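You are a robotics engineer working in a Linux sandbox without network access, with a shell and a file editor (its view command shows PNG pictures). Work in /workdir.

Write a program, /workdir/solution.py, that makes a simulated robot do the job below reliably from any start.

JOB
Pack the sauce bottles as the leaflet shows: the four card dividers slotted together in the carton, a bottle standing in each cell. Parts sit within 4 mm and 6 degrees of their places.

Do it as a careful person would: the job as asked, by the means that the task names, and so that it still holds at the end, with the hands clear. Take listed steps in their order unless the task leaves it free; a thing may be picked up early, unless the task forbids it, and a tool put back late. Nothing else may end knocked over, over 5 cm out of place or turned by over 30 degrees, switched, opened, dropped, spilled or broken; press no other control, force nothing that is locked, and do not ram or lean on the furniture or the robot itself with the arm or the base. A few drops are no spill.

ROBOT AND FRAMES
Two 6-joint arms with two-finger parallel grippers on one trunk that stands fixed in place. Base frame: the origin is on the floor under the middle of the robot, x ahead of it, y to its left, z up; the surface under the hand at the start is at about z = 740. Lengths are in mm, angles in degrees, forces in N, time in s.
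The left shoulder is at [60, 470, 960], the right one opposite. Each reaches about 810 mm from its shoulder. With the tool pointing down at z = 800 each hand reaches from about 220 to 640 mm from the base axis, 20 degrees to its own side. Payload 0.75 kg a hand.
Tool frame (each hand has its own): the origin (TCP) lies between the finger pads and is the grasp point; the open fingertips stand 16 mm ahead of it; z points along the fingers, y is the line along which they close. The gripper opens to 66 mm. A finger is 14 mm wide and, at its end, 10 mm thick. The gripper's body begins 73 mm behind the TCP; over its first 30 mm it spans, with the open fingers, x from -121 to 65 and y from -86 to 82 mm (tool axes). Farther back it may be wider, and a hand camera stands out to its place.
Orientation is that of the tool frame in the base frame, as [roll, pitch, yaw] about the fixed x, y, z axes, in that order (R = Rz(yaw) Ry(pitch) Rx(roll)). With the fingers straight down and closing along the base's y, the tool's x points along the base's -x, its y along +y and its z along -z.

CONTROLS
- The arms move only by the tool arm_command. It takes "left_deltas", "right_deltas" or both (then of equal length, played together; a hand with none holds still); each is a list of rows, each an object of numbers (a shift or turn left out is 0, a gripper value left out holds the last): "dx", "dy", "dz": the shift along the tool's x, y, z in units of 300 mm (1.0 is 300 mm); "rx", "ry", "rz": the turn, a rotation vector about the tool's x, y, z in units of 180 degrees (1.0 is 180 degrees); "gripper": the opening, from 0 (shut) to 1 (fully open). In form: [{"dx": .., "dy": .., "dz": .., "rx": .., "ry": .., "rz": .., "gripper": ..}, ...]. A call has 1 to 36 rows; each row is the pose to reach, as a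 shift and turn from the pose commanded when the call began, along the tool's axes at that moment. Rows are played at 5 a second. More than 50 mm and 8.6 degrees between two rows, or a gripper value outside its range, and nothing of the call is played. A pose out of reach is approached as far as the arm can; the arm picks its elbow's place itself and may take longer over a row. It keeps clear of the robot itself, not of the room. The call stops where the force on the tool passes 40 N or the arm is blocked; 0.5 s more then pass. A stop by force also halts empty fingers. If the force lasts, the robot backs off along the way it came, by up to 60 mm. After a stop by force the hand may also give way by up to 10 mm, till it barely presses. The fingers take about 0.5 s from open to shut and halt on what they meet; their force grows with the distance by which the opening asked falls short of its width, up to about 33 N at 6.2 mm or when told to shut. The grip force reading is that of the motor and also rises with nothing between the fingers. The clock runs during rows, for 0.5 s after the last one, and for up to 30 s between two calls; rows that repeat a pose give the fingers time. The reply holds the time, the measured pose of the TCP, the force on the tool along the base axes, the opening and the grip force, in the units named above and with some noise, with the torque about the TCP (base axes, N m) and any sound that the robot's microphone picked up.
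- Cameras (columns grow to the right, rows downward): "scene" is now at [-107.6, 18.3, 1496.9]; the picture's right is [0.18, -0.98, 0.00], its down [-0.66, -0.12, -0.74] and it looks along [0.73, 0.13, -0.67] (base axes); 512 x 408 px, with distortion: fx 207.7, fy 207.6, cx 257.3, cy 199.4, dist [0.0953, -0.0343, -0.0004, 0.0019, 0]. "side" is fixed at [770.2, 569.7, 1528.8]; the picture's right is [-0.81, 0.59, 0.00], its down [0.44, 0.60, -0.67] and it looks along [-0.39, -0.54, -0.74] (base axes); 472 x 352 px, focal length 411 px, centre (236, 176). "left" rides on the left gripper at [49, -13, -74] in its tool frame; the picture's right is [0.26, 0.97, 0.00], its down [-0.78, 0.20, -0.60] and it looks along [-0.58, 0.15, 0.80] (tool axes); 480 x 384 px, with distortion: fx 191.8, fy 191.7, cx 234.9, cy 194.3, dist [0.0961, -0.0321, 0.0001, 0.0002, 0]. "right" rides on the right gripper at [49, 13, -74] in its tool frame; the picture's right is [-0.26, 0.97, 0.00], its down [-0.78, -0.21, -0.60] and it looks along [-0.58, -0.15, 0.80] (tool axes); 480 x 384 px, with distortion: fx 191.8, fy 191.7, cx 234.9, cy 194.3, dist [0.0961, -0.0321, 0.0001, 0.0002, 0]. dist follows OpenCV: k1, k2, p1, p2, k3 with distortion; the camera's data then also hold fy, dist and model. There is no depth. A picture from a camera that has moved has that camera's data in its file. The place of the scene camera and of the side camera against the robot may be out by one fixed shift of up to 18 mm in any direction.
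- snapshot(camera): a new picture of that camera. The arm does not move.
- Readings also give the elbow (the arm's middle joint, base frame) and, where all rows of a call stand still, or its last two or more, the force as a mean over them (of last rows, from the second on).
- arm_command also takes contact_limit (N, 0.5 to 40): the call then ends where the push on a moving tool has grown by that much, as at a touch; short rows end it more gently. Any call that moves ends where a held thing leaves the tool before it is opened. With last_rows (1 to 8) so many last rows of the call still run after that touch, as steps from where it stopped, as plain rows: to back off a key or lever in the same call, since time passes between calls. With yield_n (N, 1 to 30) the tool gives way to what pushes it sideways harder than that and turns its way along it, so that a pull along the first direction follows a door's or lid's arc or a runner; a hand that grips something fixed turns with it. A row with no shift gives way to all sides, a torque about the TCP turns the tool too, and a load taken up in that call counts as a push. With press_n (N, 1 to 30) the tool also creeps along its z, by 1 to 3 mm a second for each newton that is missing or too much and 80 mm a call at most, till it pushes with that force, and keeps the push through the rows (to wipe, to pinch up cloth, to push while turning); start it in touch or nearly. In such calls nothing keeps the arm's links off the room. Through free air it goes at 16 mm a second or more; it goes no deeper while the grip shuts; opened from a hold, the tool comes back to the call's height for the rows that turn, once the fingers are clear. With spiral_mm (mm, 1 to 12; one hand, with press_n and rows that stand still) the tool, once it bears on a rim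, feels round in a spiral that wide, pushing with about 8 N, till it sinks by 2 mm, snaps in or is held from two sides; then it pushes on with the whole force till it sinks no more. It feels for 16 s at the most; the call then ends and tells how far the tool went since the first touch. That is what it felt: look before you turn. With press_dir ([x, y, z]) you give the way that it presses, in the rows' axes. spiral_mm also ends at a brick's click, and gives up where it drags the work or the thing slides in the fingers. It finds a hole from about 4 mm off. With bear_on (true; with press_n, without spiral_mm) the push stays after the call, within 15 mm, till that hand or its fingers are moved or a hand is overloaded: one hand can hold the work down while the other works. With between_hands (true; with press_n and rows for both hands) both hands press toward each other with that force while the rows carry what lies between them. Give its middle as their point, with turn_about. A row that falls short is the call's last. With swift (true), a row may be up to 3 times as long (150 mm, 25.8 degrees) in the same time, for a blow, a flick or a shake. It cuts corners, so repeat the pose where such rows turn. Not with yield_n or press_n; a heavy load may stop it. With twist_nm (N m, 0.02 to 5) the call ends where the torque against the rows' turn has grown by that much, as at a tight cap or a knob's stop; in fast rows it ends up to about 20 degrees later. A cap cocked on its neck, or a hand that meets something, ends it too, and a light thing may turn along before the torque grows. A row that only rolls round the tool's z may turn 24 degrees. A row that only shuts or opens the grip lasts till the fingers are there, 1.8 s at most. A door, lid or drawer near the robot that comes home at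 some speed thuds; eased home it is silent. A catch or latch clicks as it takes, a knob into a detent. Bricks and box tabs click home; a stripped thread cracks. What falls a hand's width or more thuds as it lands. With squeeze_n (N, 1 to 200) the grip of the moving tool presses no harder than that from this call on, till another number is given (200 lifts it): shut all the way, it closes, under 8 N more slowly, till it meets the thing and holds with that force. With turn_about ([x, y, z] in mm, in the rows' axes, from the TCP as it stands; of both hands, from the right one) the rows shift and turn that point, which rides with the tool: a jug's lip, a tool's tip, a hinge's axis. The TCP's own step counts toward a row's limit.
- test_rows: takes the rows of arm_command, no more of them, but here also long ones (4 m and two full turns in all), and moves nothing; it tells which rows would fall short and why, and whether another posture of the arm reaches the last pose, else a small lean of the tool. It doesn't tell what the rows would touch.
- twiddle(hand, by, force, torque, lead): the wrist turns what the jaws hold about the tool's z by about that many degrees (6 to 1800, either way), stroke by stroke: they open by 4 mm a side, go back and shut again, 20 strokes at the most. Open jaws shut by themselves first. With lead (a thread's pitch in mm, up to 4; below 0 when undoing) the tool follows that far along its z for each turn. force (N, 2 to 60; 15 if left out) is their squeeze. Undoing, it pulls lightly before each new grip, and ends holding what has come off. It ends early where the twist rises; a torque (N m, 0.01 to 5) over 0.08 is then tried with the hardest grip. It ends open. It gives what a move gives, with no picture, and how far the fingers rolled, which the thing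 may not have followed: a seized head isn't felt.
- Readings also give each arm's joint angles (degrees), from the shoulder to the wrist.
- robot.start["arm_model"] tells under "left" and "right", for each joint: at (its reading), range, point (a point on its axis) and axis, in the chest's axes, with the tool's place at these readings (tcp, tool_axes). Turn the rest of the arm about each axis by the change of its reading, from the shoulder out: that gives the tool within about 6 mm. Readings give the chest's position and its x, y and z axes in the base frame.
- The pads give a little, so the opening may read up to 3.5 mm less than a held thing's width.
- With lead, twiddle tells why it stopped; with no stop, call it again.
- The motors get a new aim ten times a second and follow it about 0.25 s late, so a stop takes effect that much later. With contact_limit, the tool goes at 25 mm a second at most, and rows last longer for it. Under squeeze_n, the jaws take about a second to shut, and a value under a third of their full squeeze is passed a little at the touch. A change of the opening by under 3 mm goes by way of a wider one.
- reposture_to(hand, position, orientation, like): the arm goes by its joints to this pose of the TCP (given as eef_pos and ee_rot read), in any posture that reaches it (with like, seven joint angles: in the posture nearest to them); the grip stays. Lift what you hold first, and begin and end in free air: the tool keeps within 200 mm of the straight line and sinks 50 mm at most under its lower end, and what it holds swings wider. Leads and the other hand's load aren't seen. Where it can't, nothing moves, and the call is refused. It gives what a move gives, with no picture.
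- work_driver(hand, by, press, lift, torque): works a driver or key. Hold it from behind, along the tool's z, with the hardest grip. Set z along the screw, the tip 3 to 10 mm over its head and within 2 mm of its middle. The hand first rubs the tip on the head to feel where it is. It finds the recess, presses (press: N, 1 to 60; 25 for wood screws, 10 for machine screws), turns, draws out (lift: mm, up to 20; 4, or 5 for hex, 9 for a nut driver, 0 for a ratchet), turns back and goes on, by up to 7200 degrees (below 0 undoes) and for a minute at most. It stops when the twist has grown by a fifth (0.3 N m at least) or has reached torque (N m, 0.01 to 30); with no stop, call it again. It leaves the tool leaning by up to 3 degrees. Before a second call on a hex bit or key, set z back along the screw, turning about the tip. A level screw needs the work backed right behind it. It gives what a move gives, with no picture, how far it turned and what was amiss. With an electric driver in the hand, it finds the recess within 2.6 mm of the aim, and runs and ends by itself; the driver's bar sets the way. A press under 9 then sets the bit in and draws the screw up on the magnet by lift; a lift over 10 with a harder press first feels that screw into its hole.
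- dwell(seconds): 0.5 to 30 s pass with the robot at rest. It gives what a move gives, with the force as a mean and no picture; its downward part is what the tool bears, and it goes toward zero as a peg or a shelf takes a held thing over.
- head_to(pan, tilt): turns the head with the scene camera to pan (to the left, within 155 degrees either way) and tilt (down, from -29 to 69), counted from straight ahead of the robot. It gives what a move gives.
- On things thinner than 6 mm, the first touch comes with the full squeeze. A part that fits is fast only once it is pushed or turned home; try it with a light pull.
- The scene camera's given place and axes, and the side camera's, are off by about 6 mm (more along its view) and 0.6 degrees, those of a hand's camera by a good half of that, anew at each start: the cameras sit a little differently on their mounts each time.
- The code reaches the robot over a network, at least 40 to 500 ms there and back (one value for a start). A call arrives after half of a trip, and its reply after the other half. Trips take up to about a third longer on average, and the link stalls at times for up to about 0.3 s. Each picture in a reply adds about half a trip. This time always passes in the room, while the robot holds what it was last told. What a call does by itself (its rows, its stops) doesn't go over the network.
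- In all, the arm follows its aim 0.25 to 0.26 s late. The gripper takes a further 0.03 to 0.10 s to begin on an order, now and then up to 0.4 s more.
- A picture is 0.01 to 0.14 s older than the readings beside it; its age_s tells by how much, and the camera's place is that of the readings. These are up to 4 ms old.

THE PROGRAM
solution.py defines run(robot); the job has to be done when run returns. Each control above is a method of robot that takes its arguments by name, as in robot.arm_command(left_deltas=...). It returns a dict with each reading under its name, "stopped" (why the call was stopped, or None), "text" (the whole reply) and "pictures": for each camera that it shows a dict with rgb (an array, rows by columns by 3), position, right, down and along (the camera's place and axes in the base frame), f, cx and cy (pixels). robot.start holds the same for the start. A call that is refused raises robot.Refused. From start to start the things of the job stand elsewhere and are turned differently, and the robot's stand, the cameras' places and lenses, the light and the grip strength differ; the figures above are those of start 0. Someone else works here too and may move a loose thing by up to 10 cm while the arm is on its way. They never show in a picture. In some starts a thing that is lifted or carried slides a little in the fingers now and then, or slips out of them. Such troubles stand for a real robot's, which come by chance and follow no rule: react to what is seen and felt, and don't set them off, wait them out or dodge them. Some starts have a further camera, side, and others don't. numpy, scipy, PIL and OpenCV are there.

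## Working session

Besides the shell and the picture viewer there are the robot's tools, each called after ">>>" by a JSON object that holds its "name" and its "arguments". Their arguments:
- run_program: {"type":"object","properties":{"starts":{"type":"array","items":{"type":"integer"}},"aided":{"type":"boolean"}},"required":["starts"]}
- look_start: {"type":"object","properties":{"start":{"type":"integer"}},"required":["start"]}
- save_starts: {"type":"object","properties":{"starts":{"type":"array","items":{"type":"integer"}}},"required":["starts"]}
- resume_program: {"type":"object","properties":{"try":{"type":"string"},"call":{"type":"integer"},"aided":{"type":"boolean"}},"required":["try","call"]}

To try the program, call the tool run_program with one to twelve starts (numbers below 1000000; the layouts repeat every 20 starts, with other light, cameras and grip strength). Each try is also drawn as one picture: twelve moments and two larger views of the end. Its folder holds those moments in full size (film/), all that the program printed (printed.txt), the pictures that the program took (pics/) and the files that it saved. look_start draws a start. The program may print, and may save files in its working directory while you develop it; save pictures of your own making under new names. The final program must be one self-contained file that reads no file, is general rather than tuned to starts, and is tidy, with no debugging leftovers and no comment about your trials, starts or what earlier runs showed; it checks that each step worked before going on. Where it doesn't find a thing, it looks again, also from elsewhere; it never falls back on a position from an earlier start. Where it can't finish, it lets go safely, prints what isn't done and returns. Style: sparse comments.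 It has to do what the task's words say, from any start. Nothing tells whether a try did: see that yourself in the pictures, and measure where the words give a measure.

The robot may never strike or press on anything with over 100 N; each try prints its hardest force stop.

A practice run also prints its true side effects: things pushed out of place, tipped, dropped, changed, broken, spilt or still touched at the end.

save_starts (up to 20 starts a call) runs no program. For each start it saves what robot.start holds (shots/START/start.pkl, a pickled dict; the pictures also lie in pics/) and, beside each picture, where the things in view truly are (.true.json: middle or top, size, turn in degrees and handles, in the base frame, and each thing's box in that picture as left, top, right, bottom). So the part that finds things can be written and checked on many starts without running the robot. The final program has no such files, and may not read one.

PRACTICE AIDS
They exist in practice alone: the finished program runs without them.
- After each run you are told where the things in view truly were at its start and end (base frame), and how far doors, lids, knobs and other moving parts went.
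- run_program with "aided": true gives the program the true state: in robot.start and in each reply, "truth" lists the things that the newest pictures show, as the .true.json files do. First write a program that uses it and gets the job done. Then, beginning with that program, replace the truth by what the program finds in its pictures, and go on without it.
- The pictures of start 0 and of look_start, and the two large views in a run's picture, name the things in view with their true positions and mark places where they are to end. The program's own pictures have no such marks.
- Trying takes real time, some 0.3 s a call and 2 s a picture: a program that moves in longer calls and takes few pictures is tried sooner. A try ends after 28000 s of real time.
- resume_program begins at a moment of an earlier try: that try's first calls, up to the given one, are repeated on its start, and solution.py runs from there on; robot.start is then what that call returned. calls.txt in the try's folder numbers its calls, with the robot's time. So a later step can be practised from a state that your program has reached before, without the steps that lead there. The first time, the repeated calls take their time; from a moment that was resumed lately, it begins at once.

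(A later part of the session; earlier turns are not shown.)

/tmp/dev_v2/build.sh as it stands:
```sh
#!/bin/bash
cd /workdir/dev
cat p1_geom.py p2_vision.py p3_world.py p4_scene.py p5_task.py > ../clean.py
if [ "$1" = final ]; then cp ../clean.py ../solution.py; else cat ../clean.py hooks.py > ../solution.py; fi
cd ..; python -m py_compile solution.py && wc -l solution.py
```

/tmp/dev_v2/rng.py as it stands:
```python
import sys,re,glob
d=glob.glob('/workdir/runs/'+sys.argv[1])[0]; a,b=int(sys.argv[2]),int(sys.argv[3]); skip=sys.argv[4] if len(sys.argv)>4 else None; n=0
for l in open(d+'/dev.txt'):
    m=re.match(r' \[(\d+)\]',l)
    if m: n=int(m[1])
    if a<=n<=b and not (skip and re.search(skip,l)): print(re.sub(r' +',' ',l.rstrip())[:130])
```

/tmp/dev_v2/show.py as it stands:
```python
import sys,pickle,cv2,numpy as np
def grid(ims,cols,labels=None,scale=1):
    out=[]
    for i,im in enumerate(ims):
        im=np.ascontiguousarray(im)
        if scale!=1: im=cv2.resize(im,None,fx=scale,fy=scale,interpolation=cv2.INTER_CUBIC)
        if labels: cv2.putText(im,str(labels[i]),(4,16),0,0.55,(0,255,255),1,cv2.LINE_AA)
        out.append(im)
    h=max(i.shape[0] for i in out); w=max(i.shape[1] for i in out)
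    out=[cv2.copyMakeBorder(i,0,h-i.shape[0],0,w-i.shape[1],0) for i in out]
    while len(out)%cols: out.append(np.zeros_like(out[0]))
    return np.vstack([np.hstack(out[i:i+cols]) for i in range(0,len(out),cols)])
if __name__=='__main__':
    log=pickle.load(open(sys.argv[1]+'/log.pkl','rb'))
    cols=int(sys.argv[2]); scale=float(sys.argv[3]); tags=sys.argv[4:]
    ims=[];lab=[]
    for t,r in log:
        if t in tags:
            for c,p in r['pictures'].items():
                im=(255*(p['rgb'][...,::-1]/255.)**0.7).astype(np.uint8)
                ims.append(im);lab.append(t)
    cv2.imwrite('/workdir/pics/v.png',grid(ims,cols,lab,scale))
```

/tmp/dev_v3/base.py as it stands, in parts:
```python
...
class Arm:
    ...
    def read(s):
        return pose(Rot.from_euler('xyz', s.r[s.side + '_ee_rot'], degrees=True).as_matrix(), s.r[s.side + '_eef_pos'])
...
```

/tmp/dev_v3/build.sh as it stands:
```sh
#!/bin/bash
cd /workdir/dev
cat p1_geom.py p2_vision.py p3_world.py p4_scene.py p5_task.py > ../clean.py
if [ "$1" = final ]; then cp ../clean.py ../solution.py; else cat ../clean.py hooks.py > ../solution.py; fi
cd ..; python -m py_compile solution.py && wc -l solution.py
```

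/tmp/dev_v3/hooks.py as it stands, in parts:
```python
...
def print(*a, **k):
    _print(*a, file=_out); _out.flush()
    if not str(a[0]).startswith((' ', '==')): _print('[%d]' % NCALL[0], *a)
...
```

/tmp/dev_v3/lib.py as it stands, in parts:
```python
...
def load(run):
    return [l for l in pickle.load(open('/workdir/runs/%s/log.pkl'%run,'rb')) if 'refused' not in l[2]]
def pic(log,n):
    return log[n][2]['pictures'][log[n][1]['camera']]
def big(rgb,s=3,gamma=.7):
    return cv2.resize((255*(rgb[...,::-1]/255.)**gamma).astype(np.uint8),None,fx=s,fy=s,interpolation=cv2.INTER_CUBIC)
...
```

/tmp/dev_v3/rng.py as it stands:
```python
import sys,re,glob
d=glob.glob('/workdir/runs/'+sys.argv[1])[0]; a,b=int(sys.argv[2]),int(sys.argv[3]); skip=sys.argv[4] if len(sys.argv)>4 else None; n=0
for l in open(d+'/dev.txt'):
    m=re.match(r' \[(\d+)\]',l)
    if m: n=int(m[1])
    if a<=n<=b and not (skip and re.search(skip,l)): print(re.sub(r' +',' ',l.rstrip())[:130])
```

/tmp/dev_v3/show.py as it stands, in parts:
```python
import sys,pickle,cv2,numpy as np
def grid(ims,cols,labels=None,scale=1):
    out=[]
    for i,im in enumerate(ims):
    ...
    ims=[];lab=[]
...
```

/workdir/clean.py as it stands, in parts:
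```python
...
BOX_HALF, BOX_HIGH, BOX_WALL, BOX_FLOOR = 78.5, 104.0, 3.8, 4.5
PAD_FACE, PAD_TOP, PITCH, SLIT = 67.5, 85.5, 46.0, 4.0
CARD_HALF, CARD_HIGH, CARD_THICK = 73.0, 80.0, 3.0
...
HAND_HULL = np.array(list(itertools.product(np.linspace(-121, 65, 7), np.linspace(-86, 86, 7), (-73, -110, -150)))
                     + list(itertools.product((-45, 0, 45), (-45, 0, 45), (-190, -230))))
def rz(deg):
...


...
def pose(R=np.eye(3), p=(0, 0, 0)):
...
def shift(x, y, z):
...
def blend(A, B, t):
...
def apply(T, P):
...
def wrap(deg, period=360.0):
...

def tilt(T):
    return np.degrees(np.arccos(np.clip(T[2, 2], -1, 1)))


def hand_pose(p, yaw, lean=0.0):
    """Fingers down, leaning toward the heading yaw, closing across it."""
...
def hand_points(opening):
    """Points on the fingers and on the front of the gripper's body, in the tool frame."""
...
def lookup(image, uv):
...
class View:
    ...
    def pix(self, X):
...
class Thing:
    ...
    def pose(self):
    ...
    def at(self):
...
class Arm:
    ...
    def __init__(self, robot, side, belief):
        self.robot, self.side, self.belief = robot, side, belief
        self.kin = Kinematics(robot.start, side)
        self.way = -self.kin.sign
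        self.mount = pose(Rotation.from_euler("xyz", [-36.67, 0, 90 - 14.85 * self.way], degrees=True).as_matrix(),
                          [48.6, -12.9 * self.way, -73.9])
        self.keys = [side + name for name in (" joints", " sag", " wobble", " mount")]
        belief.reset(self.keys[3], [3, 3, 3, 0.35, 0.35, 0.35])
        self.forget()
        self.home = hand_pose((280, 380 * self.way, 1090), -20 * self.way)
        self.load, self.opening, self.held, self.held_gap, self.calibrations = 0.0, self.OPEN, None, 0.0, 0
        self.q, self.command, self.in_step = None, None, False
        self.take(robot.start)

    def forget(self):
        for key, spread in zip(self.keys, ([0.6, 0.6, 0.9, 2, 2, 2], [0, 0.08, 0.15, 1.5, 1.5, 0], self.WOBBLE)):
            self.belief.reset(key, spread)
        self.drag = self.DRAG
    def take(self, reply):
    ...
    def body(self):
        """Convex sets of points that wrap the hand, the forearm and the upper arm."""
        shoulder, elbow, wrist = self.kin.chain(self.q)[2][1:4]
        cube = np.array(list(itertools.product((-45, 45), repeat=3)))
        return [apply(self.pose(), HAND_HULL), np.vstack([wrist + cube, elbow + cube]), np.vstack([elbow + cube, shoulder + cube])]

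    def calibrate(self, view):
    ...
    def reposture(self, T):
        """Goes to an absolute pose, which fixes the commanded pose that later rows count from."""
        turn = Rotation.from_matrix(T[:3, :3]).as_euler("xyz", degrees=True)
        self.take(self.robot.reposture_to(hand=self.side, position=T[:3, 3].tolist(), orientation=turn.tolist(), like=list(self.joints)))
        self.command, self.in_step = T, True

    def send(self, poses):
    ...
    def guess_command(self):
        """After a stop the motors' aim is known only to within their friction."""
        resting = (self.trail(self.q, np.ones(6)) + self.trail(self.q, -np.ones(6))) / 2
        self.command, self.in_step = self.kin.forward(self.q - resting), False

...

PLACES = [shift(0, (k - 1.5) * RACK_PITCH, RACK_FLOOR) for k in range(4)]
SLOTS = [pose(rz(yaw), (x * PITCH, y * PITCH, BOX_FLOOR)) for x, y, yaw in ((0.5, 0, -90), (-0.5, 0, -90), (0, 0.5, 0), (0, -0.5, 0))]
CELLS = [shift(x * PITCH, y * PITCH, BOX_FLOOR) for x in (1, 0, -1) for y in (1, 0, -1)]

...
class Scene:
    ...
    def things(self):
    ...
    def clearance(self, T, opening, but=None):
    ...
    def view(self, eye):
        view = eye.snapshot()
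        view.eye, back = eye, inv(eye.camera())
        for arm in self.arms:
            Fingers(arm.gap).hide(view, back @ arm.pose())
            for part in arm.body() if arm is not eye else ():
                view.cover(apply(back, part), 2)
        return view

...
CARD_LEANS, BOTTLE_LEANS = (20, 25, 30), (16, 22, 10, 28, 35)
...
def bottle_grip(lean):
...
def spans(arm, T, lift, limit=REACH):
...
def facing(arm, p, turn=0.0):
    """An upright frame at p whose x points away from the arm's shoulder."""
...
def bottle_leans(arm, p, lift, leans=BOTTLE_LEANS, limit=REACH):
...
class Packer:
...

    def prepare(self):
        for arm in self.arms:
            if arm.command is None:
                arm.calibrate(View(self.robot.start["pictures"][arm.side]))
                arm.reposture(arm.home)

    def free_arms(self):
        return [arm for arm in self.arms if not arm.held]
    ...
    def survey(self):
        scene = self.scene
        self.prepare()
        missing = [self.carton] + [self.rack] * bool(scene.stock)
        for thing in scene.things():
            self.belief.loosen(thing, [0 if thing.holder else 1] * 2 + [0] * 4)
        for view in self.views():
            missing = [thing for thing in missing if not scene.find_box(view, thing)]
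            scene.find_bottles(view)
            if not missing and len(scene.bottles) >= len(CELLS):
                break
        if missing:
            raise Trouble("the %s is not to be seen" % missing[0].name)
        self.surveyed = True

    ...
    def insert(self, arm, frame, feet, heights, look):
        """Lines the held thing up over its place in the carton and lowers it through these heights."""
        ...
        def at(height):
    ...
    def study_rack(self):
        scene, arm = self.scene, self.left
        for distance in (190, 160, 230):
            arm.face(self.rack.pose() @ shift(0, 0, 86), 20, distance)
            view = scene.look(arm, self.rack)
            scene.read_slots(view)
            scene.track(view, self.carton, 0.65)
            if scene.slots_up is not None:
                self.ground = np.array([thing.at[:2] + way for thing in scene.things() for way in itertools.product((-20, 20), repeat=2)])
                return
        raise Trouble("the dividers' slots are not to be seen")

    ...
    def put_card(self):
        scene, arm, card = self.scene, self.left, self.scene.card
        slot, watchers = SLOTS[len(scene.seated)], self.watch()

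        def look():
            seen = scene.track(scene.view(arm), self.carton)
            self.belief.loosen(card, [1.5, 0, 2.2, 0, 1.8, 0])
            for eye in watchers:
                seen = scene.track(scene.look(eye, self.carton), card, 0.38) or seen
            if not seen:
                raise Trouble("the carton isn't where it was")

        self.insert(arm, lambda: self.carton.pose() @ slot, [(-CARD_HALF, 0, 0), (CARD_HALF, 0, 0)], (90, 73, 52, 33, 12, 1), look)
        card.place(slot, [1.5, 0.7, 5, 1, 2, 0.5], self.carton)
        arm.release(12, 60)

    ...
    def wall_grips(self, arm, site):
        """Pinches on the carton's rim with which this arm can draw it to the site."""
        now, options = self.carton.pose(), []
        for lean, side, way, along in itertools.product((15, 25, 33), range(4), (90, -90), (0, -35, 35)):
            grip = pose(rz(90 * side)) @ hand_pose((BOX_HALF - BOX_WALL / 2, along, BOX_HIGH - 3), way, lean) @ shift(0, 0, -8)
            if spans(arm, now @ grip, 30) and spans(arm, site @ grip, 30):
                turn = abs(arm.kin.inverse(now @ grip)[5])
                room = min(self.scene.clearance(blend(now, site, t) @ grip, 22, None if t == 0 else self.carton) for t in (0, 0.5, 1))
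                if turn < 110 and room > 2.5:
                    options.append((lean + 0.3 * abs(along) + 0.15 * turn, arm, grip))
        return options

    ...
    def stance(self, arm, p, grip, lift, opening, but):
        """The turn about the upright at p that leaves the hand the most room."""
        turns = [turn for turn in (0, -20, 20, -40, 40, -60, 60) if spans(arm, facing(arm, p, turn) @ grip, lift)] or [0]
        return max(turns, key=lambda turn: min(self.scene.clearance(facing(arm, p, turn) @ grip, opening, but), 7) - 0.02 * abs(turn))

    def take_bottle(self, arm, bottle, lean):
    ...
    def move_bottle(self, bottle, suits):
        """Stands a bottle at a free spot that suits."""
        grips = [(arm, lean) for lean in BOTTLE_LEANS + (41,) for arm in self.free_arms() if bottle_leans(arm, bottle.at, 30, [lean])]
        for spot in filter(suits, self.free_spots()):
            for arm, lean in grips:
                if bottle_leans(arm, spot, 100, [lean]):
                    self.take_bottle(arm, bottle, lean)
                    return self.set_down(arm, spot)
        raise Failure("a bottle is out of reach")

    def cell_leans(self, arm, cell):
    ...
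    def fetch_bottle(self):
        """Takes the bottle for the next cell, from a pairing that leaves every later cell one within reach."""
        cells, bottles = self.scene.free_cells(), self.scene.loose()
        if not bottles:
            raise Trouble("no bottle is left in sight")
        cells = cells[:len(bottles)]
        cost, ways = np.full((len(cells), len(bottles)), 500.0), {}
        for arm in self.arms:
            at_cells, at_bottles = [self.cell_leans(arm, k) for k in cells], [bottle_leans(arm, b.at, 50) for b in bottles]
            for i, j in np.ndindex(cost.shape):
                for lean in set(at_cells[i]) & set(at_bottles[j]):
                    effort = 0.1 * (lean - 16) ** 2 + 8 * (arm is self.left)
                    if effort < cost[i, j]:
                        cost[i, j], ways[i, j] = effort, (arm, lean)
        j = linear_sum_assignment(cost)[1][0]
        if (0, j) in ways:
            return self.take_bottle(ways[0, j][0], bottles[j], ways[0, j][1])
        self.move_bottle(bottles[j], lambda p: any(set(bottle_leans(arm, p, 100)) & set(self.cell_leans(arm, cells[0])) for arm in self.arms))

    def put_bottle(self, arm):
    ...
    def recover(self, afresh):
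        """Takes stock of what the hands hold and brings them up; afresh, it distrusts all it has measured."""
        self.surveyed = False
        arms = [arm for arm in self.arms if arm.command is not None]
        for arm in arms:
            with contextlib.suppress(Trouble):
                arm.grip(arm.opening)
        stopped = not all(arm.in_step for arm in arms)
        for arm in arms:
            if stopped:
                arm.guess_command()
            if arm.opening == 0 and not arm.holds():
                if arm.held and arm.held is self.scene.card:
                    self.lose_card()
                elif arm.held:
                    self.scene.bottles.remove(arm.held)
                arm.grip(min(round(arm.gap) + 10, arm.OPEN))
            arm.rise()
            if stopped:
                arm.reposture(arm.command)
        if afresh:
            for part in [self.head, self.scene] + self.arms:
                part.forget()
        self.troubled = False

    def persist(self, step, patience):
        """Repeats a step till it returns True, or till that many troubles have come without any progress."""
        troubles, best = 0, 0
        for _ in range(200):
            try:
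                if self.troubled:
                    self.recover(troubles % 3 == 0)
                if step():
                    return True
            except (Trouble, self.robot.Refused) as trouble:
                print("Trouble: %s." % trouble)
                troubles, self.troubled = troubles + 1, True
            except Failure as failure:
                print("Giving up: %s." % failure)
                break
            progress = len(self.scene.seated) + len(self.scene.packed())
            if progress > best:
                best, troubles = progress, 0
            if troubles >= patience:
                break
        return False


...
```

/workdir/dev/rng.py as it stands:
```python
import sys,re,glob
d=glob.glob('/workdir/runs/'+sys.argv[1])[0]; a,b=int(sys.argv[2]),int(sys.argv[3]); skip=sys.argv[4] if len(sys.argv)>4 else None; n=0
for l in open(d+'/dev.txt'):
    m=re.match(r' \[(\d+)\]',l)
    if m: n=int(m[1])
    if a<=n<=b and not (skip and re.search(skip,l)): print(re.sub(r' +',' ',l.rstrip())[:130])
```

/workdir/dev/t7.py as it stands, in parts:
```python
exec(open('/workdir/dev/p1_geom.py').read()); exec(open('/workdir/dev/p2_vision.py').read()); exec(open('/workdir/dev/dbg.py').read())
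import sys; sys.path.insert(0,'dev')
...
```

```bash
cd /workdir; python dev/an.py '025*' | cut -c1-600; python dev/rng.py 025_start9 78 103 'mount|trail' | cut -c1-120; python - <<'E'
import pickle
log=[l for l in pickle.load(open('/workdir/runs/025_start9/log.pkl','rb')) if 'refused' not in l[2]]
last=None
for n,(a,k,r) in enumerate(log):
    for t in r.get('truth') or []:
        if 'carton' in t['name']:
            c=tuple(t['centre'][:2])
            if last is None or abs(c[0]-last[0])+abs(c[1]-last[1])>3: print(n,c,t['yaw'],end='; '); last=c
E
```

```text
025_start6 calls 400 | cards 4 [0.8, 0.7] bottles 9 [2.4, 1.7, 1.5] tilt 0.0 | "FAULT drop divider 22"@12; "Trouble: the divider has slipped out of the fingers."@15; "FAULT drop divider 26"@83; "Trouble: the divider has slipped out of the fingers."@86; "FAULT drop bottle 25"@154; "Trouble: the bottle has slipped out of the fingers."@157; "FAULT drop bottle 35"@190; "Trouble: the bottle has slipped out of the fingers."@193; "FAULT drop bottle 50"@232; "Trouble: the bottle has slipped out of the fingers."@235; "Done: four dividers and nine bottles are in the carton."@398
025_start7 calls 334 | cards 4 [0.0, 0.0] bottles 9 [2.2, 2.2, 2.2] tilt 0.0 | "FAULT drop divider 32"@12; "Trouble: the divider has slipped out of the fingers."@15; "Done: four dividers and nine bottles are in the carton."@332
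025_start8 calls 395 | cards 4 [1.2, 1.1] bottles 9 [3.1, 2.5, 2.0] tilt 1.0 | "FAULT drop divider 38"@64; "Trouble: the divider has slipped out of the fingers."@67; reseat@369; "Done: four dividers and nine bottles are in the carton."@393
025_start9 calls 340 | cards 4 [1.1, 0.4] bottles 9 [3.4, 2.2, 2.2] tilt 0.0 | box moved 23@81; box moved 20@171; "FAULT belief of carton moved (12, 8, 3)"@22; miss@23 11; "FAULT belief of carton moved (25, -15, 0)"@80; "FAULT drop divider 0"@114; miss@119 11; "Trouble: the divider has slipped out of the fingers."@119; "FAULT belief of carton moved (20, -18, 0)"@170; "Done: four dividers and nine bottles are in the carton."@338
 [78] l go [419. 132. 834.] miss [-0.4 -1.4 0.1] 0.3deg gap 1.8 F [ 0. -2. 2.]
 [79] view left
 carton [420. 109. 740.] sc 0.85 n 460 d [-0.2 -0.2 -0.1 -0.1 0. -0.1]
 [80] view right
 carton [420. 109. 740.] sc 0.82 n 629 d [ 0.1 0.1 0. 0.1 -0. 0. ]
 divider [419. 131. 835.] sc 0.70 n 174 d [-0.6 -0. -0.1 -0.1 0.2 -0.1]
 divider [419. 131. 835.] sc 0.69 n 173 d [-0.6 -0. -0.1 -0. 0.1 -0.2]
FAULT belief of carton moved (25, -15, 0)
 [81] l go [444. 117. 817.] miss [-1.4 -2.4 7. ] 0.5deg gap 1.8 F [-10. 8. 6.]
 [82] l go [444. 117. 817.] miss [ 1.5 -2.7 6.8] 0.8deg gap 1.8 F [ 6. -8. 3.]
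 [83] l go [444. 117. 817.] miss [ 2.1 -2.2 6.6] 1.0deg gap 1.8 F [ 8. -7. 3.]
 [84] l go [444. 117. 834.] miss [-1.8 -1.6 -1. ] 0.5deg gap 1.8 F [-1. 0. -4.]
 [85] view left
 carton [445. 94. 740.] sc 0.62 n 437 d [-2.1 4.5 0.3 0.4 0.2 -2.6]
 carton [445. 94. 740.] sc 0.85 n 445 d [-1.4 6.3 0.5 -0.2 -0. -4.7]
 [86] view right
 carton [443. 100. 740.] sc 0.89 n 611 d [ 0.4 0.4 0. 0.1 -0. 0.1]
 divider [443. 116. 833.] sc 0.62 n 114 d [-1. -0.1 1.5 -0.1 1.2 -0.1]
 divider [443. 116. 833.] sc 0.61 n 114 d [-1. -0.1 1.5 -0.1 1.4 -0.1]
 [87] l go [444. 123. 834.] miss [-1.3 0.1 -1.6] 0.2deg gap 1.8 F [ 7. -10. -2.]
 [88] l go [444. 123. 817.] miss [-0.9 -0.1 0.3] 0.4deg gap 1.8 F [ 1. -3. 3.]
 [89] l go [444. 123. 796.] miss [-1. 0.4 -0.4] 0.4deg gap 1.8 F [ 2. -1. 3.]
 [90] l go [444. 123. 777.] miss [-1.2 -0.2 -0.6] 0.4deg gap 1.8 F [ 2. -1. 3.]
 [91] l go [444. 123. 756.] miss [-1.6 -0.3 -0.5] 0.5deg gap 1.8 F [ 1. -1. 4.]
 [92] l go [444. 123. 745.] miss [-1.1 -0.5 0.7] 0.3deg gap 1.8 F [ 2. -1. 4.]
 [93] l grip 12 gap 11.8
 [94] l go [445. 123. 873.] miss [-0.5 0.9 -2.5] 0.5deg gap 11.8 F [-0. 0. -5.]
== check_card [] t=162
 [95] r go [ 312. -46. 1027.] miss [ 0. -0.5 -2.1] 0.2deg gap 66.2 F [-2. -6. -2.]
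 [96] view right
 carton [444. 100. 740.] sc 0.90 n 606 d [0.5 0.9 0.5 0.2 0. 0.4]
 divider [445. 123. 744.] sc 0.74 n 85 d [-0.3 0.1 0.2 0. 1.1 -0.1]
== take_card [] t=163
 [97] l go [444. 124. 877.] miss [-0.4 -0.1 -0.9] 0.2deg gap 11.8 F [ 0. 0. -4.]
 [98] l go [554. 316. 877.] miss [0.2 1.2 0.4] 0.2deg gap 28.2 F [-12. 2. -1.]
 [99] view left
 rack [488. 327. 740.] sc 0.93 n 270 d [ 2.1 -1.3 -0.8 -0. -0.4 -0.2]
 [100] l go [554. 316. 844.] miss [ 0.4 -0.4 0.4] 0.3deg gap 28.2 F [1. 0. 3.]
 [101] view left
 rack [487. 327. 740.] sc 0.85 n 236 d [ 0.5 0.2 0.3 0.1 -0.1 -0.1]
 [102] l go [554. 316. 816.] miss [-0.4 -0.9 -0. ] 0.3deg gap 28.2 F [ 2. -1. 2.]
 [103] l grip 0 gap 1.9
0 (412.0, 97.0) -92.0; 23 (414.0, 100.0) -91.0; 24 (419.0, 101.0) -91.0; 26 (419.0, 109.0) -88.0; 81 (442.0, 101.0) -92.0; 83 (445.0, 99.0) -93.0; 171 (461.0, 85.0) -90.0; 172 (463.0, 83.0) -90.0; 
```

```bash
cd /workdir; ls runs/021_start11231/film | head -20 | tr '\n' ' '; python - <<'E'
exec(open('/workdir/dev/lib.py').read())
import glob
best=None
for run in ['025_start9','025_start7','022_start11231','024_start3']:
    log=load(run)
    for n,(a,k,r) in enumerate(log):
        if a!='snapshot' or k['camera']=='scene': continue
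        lf=[t for t in r.get('truth') or [] if 'leaflet' in t['name']]
        if not lf: continue
        v=View(pic(log,n)); X=apply(inv(v.given),lf[0]['centre'])
        if X[2]>0 and norm(X[:2])<0.6*X[2] and (best is None or X[2]<best[0]): best=(X[2],run,n,v,lf[0])
print(best[:3],best[4])
v,t=best[3:]
yaw=t.get('yaw',0)
c=np.array(t['centre'],float); R=rz(wrap(yaw,90))
u,w=np.meshgrid(np.arange(230,-230,-0.5),np.arange(165,-165,-0.5))
P=c+(u[...,None]*np.array([0,1,0])+w[...,None]*np.array([0.5,0,0.866]))@R.T
im=lookup(v.rgb,v.pix(apply(inv(v.given),P)))
cv2.imwrite('pics/v.png',big(im,1))
E
```

```text
00_0s.png 01_22s.png 02_41s.png 03_57s.png 04_77s.png 05_97s.png 06_108s.png 07_135s.png 08_160s.png 09_190s.png 10_225s.png 11_261s.png (np.float64(230.73486930129127), '025_start7', 265) {'name': 'leaflet', 'centre': [737.0, 161.0, 873.0], 'size': [420.0, 193.0, 265.0], 'yaw': -84.0, 'tilt': 0, 'foot_top_z': [740.0, 1005.0]}
```

View /workdir/pics/v.png

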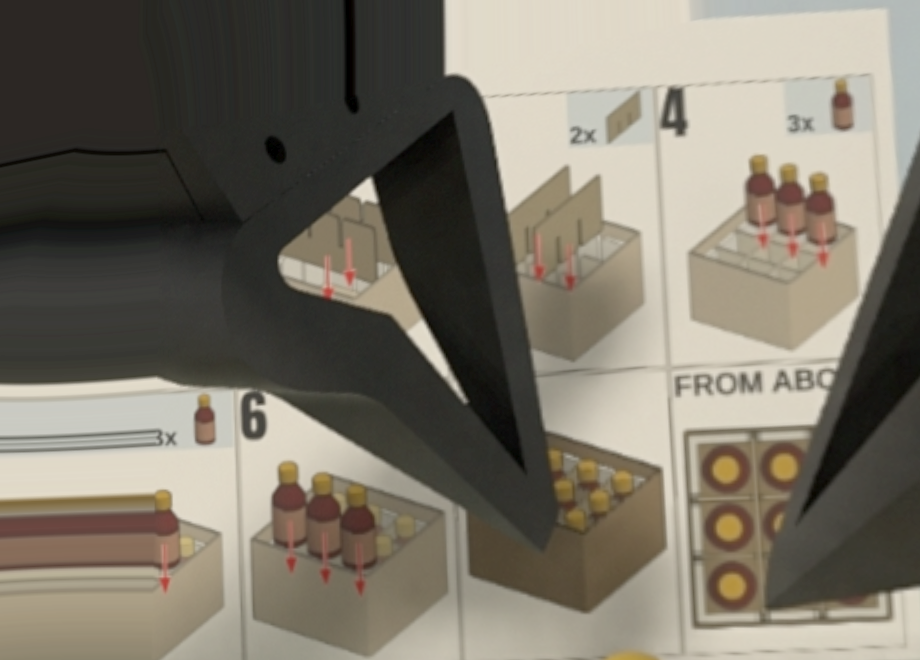

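View /workdir/start0/pics/000_side.png

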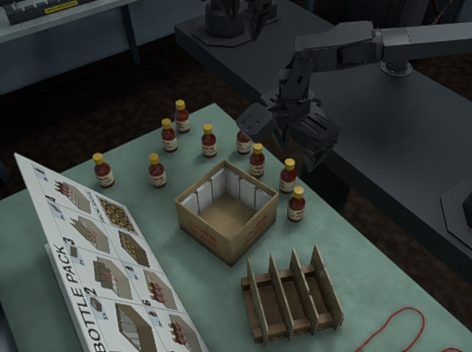

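```bash
cd /workdir; python - <<'E'
def rep(f,a,b):
    s=open(f).read(); assert s.count(a)==1,(f,a,s.count(a)); open(f,'w').write(s.replace(a,b))
rep('dev/p3_world.py',"""        self.take(robot.start)

""","""        self.take(robot.start)
        self.guess_command()
        self.calibrate(View(robot.start["pictures"][side]))

""")
rep('dev/p3_world.py','''        """After a stop the motors' aim is known only to within their friction."""''','''        """At the start and after a stop, the motors' aim is known only to within their friction."""''')
rep('dev/p5_task.py',"""    def prepare(self):
        for arm in self.arms:
            if arm.command is None:
                arm.calibrate(View(self.robot.start["pictures"][arm.side]))
                arm.reposture(arm.home)

""","")
rep('dev/p5_task.py',"""        self.prepare()
""","""        for arm in self.arms:
            if not arm.in_step:
                arm.reposture(arm.home)
""")
rep('dev/p5_task.py',"""        arms = [arm for arm in self.arms if arm.command is not None]
        for arm in arms:
""","""        for arm in self.arms:
""")
rep('dev/p5_task.py',"""        stopped = not all(arm.in_step for arm in arms)
        for arm in arms:
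""","""        stopped = not all(arm.in_step for arm in self.arms)
        for arm in self.arms:
""")
rep('dev/p5_task.py',"except (Trouble, self.robot.Refused) as trouble:","except (Trouble, self.robot.Refused, np.linalg.LinAlgError) as trouble:")
rep('dev/p1_geom.py','''def tilt(T):
    return np.degrees(np.arccos(np.clip(T[2, 2], -1, 1)))


''','')
E
dev/build.sh; python - <<'E'
import re,ast,collections
s=open('/workdir/clean.py').read(); t=ast.parse(s)
names=collections.Counter(re.findall(r'[A-Za-z_]\w*',s))
defs=set()
for n in ast.walk(t):
    if isinstance(n,(ast.FunctionDef,ast.ClassDef)): defs.add(n.name)
    if isinstance(n,ast.Name) and isinstance(n.ctx,ast.Store): defs.add(n.id)
    if isinstance(n,ast.Attribute) and isinstance(n.ctx,ast.Store): defs.add(n.attr)
    if isinstance(n,ast.alias): defs.add((n.asname or n.name).split('.')[-1])
    if isinstance(n,ast.arg): defs.add(n.arg)
print([d for d in defs if names[d]<2], [(d,names[d]) for d in ('points','support','rgb','info','UP','given')])
for i,l in enumerate(s.split('\n')):
    if len(l)>130: print(i+1,len(l),l.strip()[:60])
E
ls runs/025_start9 | grep -v "^o" | tr '\n' ' '
```

```text
1670 solution.py
['__getitem__', 'run'] [('points', 24), ('support', 4), ('rgb', 5), ('info', 5), ('UP', 2), ('given', 6)]
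726 131 return [apply(self.pose(), HAND_HULL), np.vstack([wrist + cu
752 137 self.take(self.robot.reposture_to(hand=self.side, position=T
891 134 SLOTS = [pose(rz(yaw), (x * PITCH, y * PITCH, BOX_FLOOR)) fo
1207 138 self.ground = np.array([thing.at[:2] + way for thing in scen
1250 131 self.insert(arm, lambda: self.carton.pose() @ slot, [(-CARD_
1298 134 room = min(self.scene.clearance(blend(now, site, t) @ grip, 
1370 134 return max(turns, key=lambda turn: min(self.scene.clearance(
1431 134 grips = [(arm, lean) for lean in BOTTLE_LEANS + (41,) for ar
1459 142 self.move_bottle(bottles[j], lambda p: any(set(bottle_leans(
calls.txt dev.txt film film.png log.pkl pics printed.txt solution.py 
```

```bash
cd /workdir; python - <<'E'
def rep(f,a,b):
    s=open(f).read(); assert s.count(a)==1,(f,a,s.count(a)); open(f,'w').write(s.replace(a,b))
rep('dev/p3_world.py',"""        return [apply(self.pose(), HAND_HULL), np.vstack([wrist + cube, elbow + cube]), np.vstack([elbow + cube, shoulder + cube])]
""","""        return [apply(self.pose(), HAND_HULL)] + [np.vstack([elbow + cube, end + cube]) for end in (wrist, shoulder)]
""")
rep('dev/p3_world.py',"""        self.take(self.robot.reposture_to(hand=self.side, position=T[:3, 3].tolist(), orientation=turn.tolist(), like=list(self.joints)))
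""","""        self.take(self.robot.reposture_to(hand=self.side, position=T[:3, 3].tolist(), orientation=turn.tolist(),
                                          like=list(self.joints)))
""")
rep('dev/p4_scene.py',"""SLOTS = [pose(rz(yaw), (x * PITCH, y * PITCH, BOX_FLOOR)) for x, y, yaw in ((0.5, 0, -90), (-0.5, 0, -90), (0, 0.5, 0), (0, -0.5, 0))]
""","""SLOTS = [pose(rz(yaw)) @ shift(0, side * PITCH / 2, BOX_FLOOR) for yaw in (-90, 0) for side in (1, -1)]
""")
rep('dev/p4_scene.py',"PLACES = [shift","# The dividers' places in the rack, and the dividers' and bottles' places in the carton in the leaflet's order.\nPLACES = [shift")
rep('dev/p5_task.py',"""                self.ground = np.array([thing.at[:2] + way for thing in scene.things() for way in itertools.product((-20, 20), repeat=2)])
""","""                corners = list(itertools.product((-20, 20), repeat=2))
                self.ground = np.vstack([thing.at[:2] + corners for thing in scene.things()])
""")
rep('dev/p5_task.py',"""        self.insert(arm, lambda: self.carton.pose() @ slot, [(-CARD_HALF, 0, 0), (CARD_HALF, 0, 0)], (90, 73, 52, 33, 12, 1), look)
""","""        feet = [(-CARD_HALF, 0, 0), (CARD_HALF, 0, 0)]
        self.insert(arm, lambda: self.carton.pose() @ slot, feet, (90, 73, 52, 33, 12, 1), look)
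""")
rep('dev/p5_task.py',"""                room = min(self.scene.clearance(blend(now, site, t) @ grip, 22, None if t == 0 else self.carton) for t in (0, 0.5, 1))
""","""                room = min(self.scene.clearance(blend(now, site, t) @ grip, 22, self.carton if t else None)
                           for t in (0, 0.5, 1))
""")
rep('dev/p5_task.py',"""        turns = [turn for turn in (0, -20, 20, -40, 40, -60, 60) if spans(arm, facing(arm, p, turn) @ grip, lift)] or [0]
        return max(turns, key=lambda turn: min(self.scene.clearance(facing(arm, p, turn) @ grip, opening, but), 7) - 0.02 * abs(turn))
""","""        poses = {turn: facing(arm, p, turn) @ grip for turn in (0, -20, 20, -40, 40, -60, 60)}
        turns = [turn for turn in poses if spans(arm, poses[turn], lift)] or [0]
        return max(turns, key=lambda turn: min(self.scene.clearance(poses[turn], opening, but), 7) - 0.02 * abs(turn))
""")
rep('dev/p5_task.py',"""        grips = [(arm, lean) for lean in BOTTLE_LEANS + (41,) for arm in self.free_arms() if bottle_leans(arm, bottle.at, 30, [lean])]
""","""        grips = [(arm, lean) for lean in BOTTLE_LEANS + (41, 47) for arm in self.free_arms()
                 if bottle_leans(arm, bottle.at, 30, [lean])]
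""")
rep('dev/p5_task.py',"""        self.move_bottle(bottles[j], lambda p: any(set(bottle_leans(arm, p, 100)) & set(self.cell_leans(arm, cells[0])) for arm in self.arms))
""","""        wanted = {arm: self.cell_leans(arm, cells[0]) for arm in self.arms}
        self.move_bottle(bottles[j], lambda p: any(bottle_leans(arm, p, 100, leans) for arm, leans in wanted.items()))
""")
E
dev/build.sh; python - <<'E'
exec(open('/workdir/clean.py').read())
old=[pose(rz(yaw), (x * PITCH, y * PITCH, BOX_FLOOR)) for x, y, yaw in ((0.5, 0, -90), (-0.5, 0, -90), (0, 0.5, 0), (0, -0.5, 0))]
print(np.abs(np.array(old)-np.array(SLOTS)).max())
for l in (28,35,41,47):
    P=apply(bottle_grip(l),hand_points(42)); H=apply(bottle_grip(l),HAND_HULL); print(l,P[-182:,2].min().round(),P[-182:][P[-182:,2].argmin(),0].round(),H[:,2].min().round())
E
```

```text
1678 solution.py
1.4083438190194562e-15
28 132.0 -95.0 132.0
35 120.0 -100.0 120.0
41 109.0 -102.0 109.0
47 99.0 -104.0 99.0
```

```bash
cd /workdir; sed -i 's/BOTTLE_LEANS + (41, 47)/BOTTLE_LEANS + (41,)/' dev/p5_task.py; dev/build.sh; cp -r dev /tmp/dev_v4
```

```text
1678 solution.py
```

>>> {"name": "run_program", "arguments": {"starts": [20019], "aided": true}}

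```text
start 20019: the program ran to its end; ended at 643 s after 390 calls; force stops 0; side effects: none; picture: runs/026_start20019/film.png
truly, at the start (base frame, mm): bottle carton middle [436.0, -56.0, 792.0], turned -83.0 degrees; card divider middle [283.0, 138.0, 786.0], turned -90.0 degrees; card divider middle [328.0, 138.0, 786.0], turned -90.0 degrees; card divider middle [373.0, 137.0, 786.0], turned -90.0 degrees; card divider middle [418.0, 137.0, 786.0], turned -90.0 degrees; sauce bottle middle [579.0, -176.0, 788.0], turned 110.0 degrees; sauce bottle middle [314.0, -346.0, 788.0], turned 79.0 degrees; sauce bottle middle [307.0, 26.0, 788.0], turned -169.0 degrees; sauce bottle middle [351.0, -197.0, 788.0], turned 94.0 degrees; sauce bottle middle [583.0, -108.0, 788.0], turned 140.0 degrees; sauce bottle middle [466.0, -323.0, 788.0], turned -147.0 degrees; sauce bottle middle [293.0, -60.0, 788.0], turned 41.0 degrees; sauce bottle middle [484.0, -243.0, 788.0], turned -71.0 degrees; sauce bottle middle [581.0, -386.0, 788.0], turned -128.0 degrees; divider holder middle [351.0, 137.0, 755.0], turned -90.0 degrees; lock lead middle [368.0, 344.0, 743.0]
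truly, at the end (base frame, mm): bottle carton middle [366.0, -34.0, 792.0], turned -94.0 degrees; card divider middle [388.0, -35.0, 784.0], turned -94.0 degrees; card divider middle [342.0, -32.0, 784.0], turned -94.0 degrees; card divider middle [367.0, -11.0, 784.0], turned -4.0 degrees; card divider middle [364.0, -56.0, 784.0], turned -4.0 degrees; sauce bottle middle [362.0, -79.0, 792.0], turned 152.0 degrees; sauce bottle middle [411.0, -38.0, 792.0], turned 104.0 degrees; sauce bottle middle [414.0, 9.0, 792.0], turned -179.0 degrees; sauce bottle middle [408.0, -82.0, 792.0], turned 116.0 degrees; sauce bottle middle [316.0, -75.0, 792.0], turned -158.0 degrees; sauce bottle middle [364.0, -32.0, 792.0], turned -133.0 degrees; sauce bottle middle [319.0, -29.0, 792.0], turned 91.0 degrees; sauce bottle middle [367.0, 13.0, 792.0], turned -63.0 degrees; sauce bottle middle [323.0, 16.0, 792.0], turned -16.0 degrees; lock lead middle [368.0, 344.0, 743.0]; lock lead middle [368.0, 440.0, 743.0]
[179] Trouble: the bottle has slipped out of the fingers.
[389] Done: four dividers and nine bottles are in the carton.
```

```bash
cd /workdir; python dev/an.py '026*' | cut -c1-600; python dev/rng.py 026_start20019 176 196 'mount|trail|     ' | cut -c1-140
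```

```text
026_start20019 calls 391 | cards 4 [1.1, 1.1] bottles 9 [2.8, 2.5, 2.1] tilt 0.0 | box moved 74@65; draw_carton@6; set_down@16; bottle inhand@18 5mm 2deg; draw_carton@31; set_down@39; draw_carton@55; "Trouble: the bottle has slipped out of the fingers."@179; "Done: four dividers and nine bottles are in the carton."@389
 [176] view right
 [177] r go [ 379. -284. 831.] miss [-0.6 0.2 -1.3] 0.1deg gap 41.7 F [ 1. -1. 4.]
 [178] r grip 0 gap 20.9
 [179] r go [ 379. -283. 778.] miss [1. 1.5 1.9] 0.1deg gap 0.1 F [ 1. -1. -5.]
Trouble: the bottle has slipped out of the fingers.
== recover [False] t=309
 STOP 180 stopped in row 1 (right hand): the held thing left the tool; the commanded pose is now the measured one
 [181] r grip 0 gap 0.1
 [183] r grip 10 gap 9.8
 [184] r go [ 380. -282. 876.] miss [-1.7 -0.7 -1.6] 0.4deg gap 9.8 F [-0. -1. -4.]
== survey [] t=315
 [186] r go [ 280. -380. 1082.] miss [-0.3 -0.9 2. ] 0.3deg gap 9.8 F [-1. 1. -4.]
 [188] view scene
== take_bottle ['right', array([ 403., -381., 740.]), 16] t=320
 [189] r go [ 403. -381. 891.] miss [0.4 0.5 0.7] 0.1deg gap 42.4 F [1. 0. 2.]
 [190] view right
 [191] r go [ 403. -380. 859.] miss [-0.9 -0.3 0.9] 0.3deg gap 42.4 F [ 2. -1. 3.]
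 [192] view right
 [193] r go [ 403. -380. 831.] miss [-0.7 0.4 0.2] 0.2deg gap 42.4 F [0. 2. 3.]
 [194] r grip 0 gap 20.7
 [195] r go [ 403. -380. 778.] miss [-0.5 -0.4 -0.7] 0.2deg gap 20.7 F [ 1. -0. -6.]
 [196] r go [ 403. -380. 866.] miss [-0.4 0.3 -0.9] 0.3deg gap 20.7 F [ 0. 1. -6.]
== put_bottle ['right'] t=334
```

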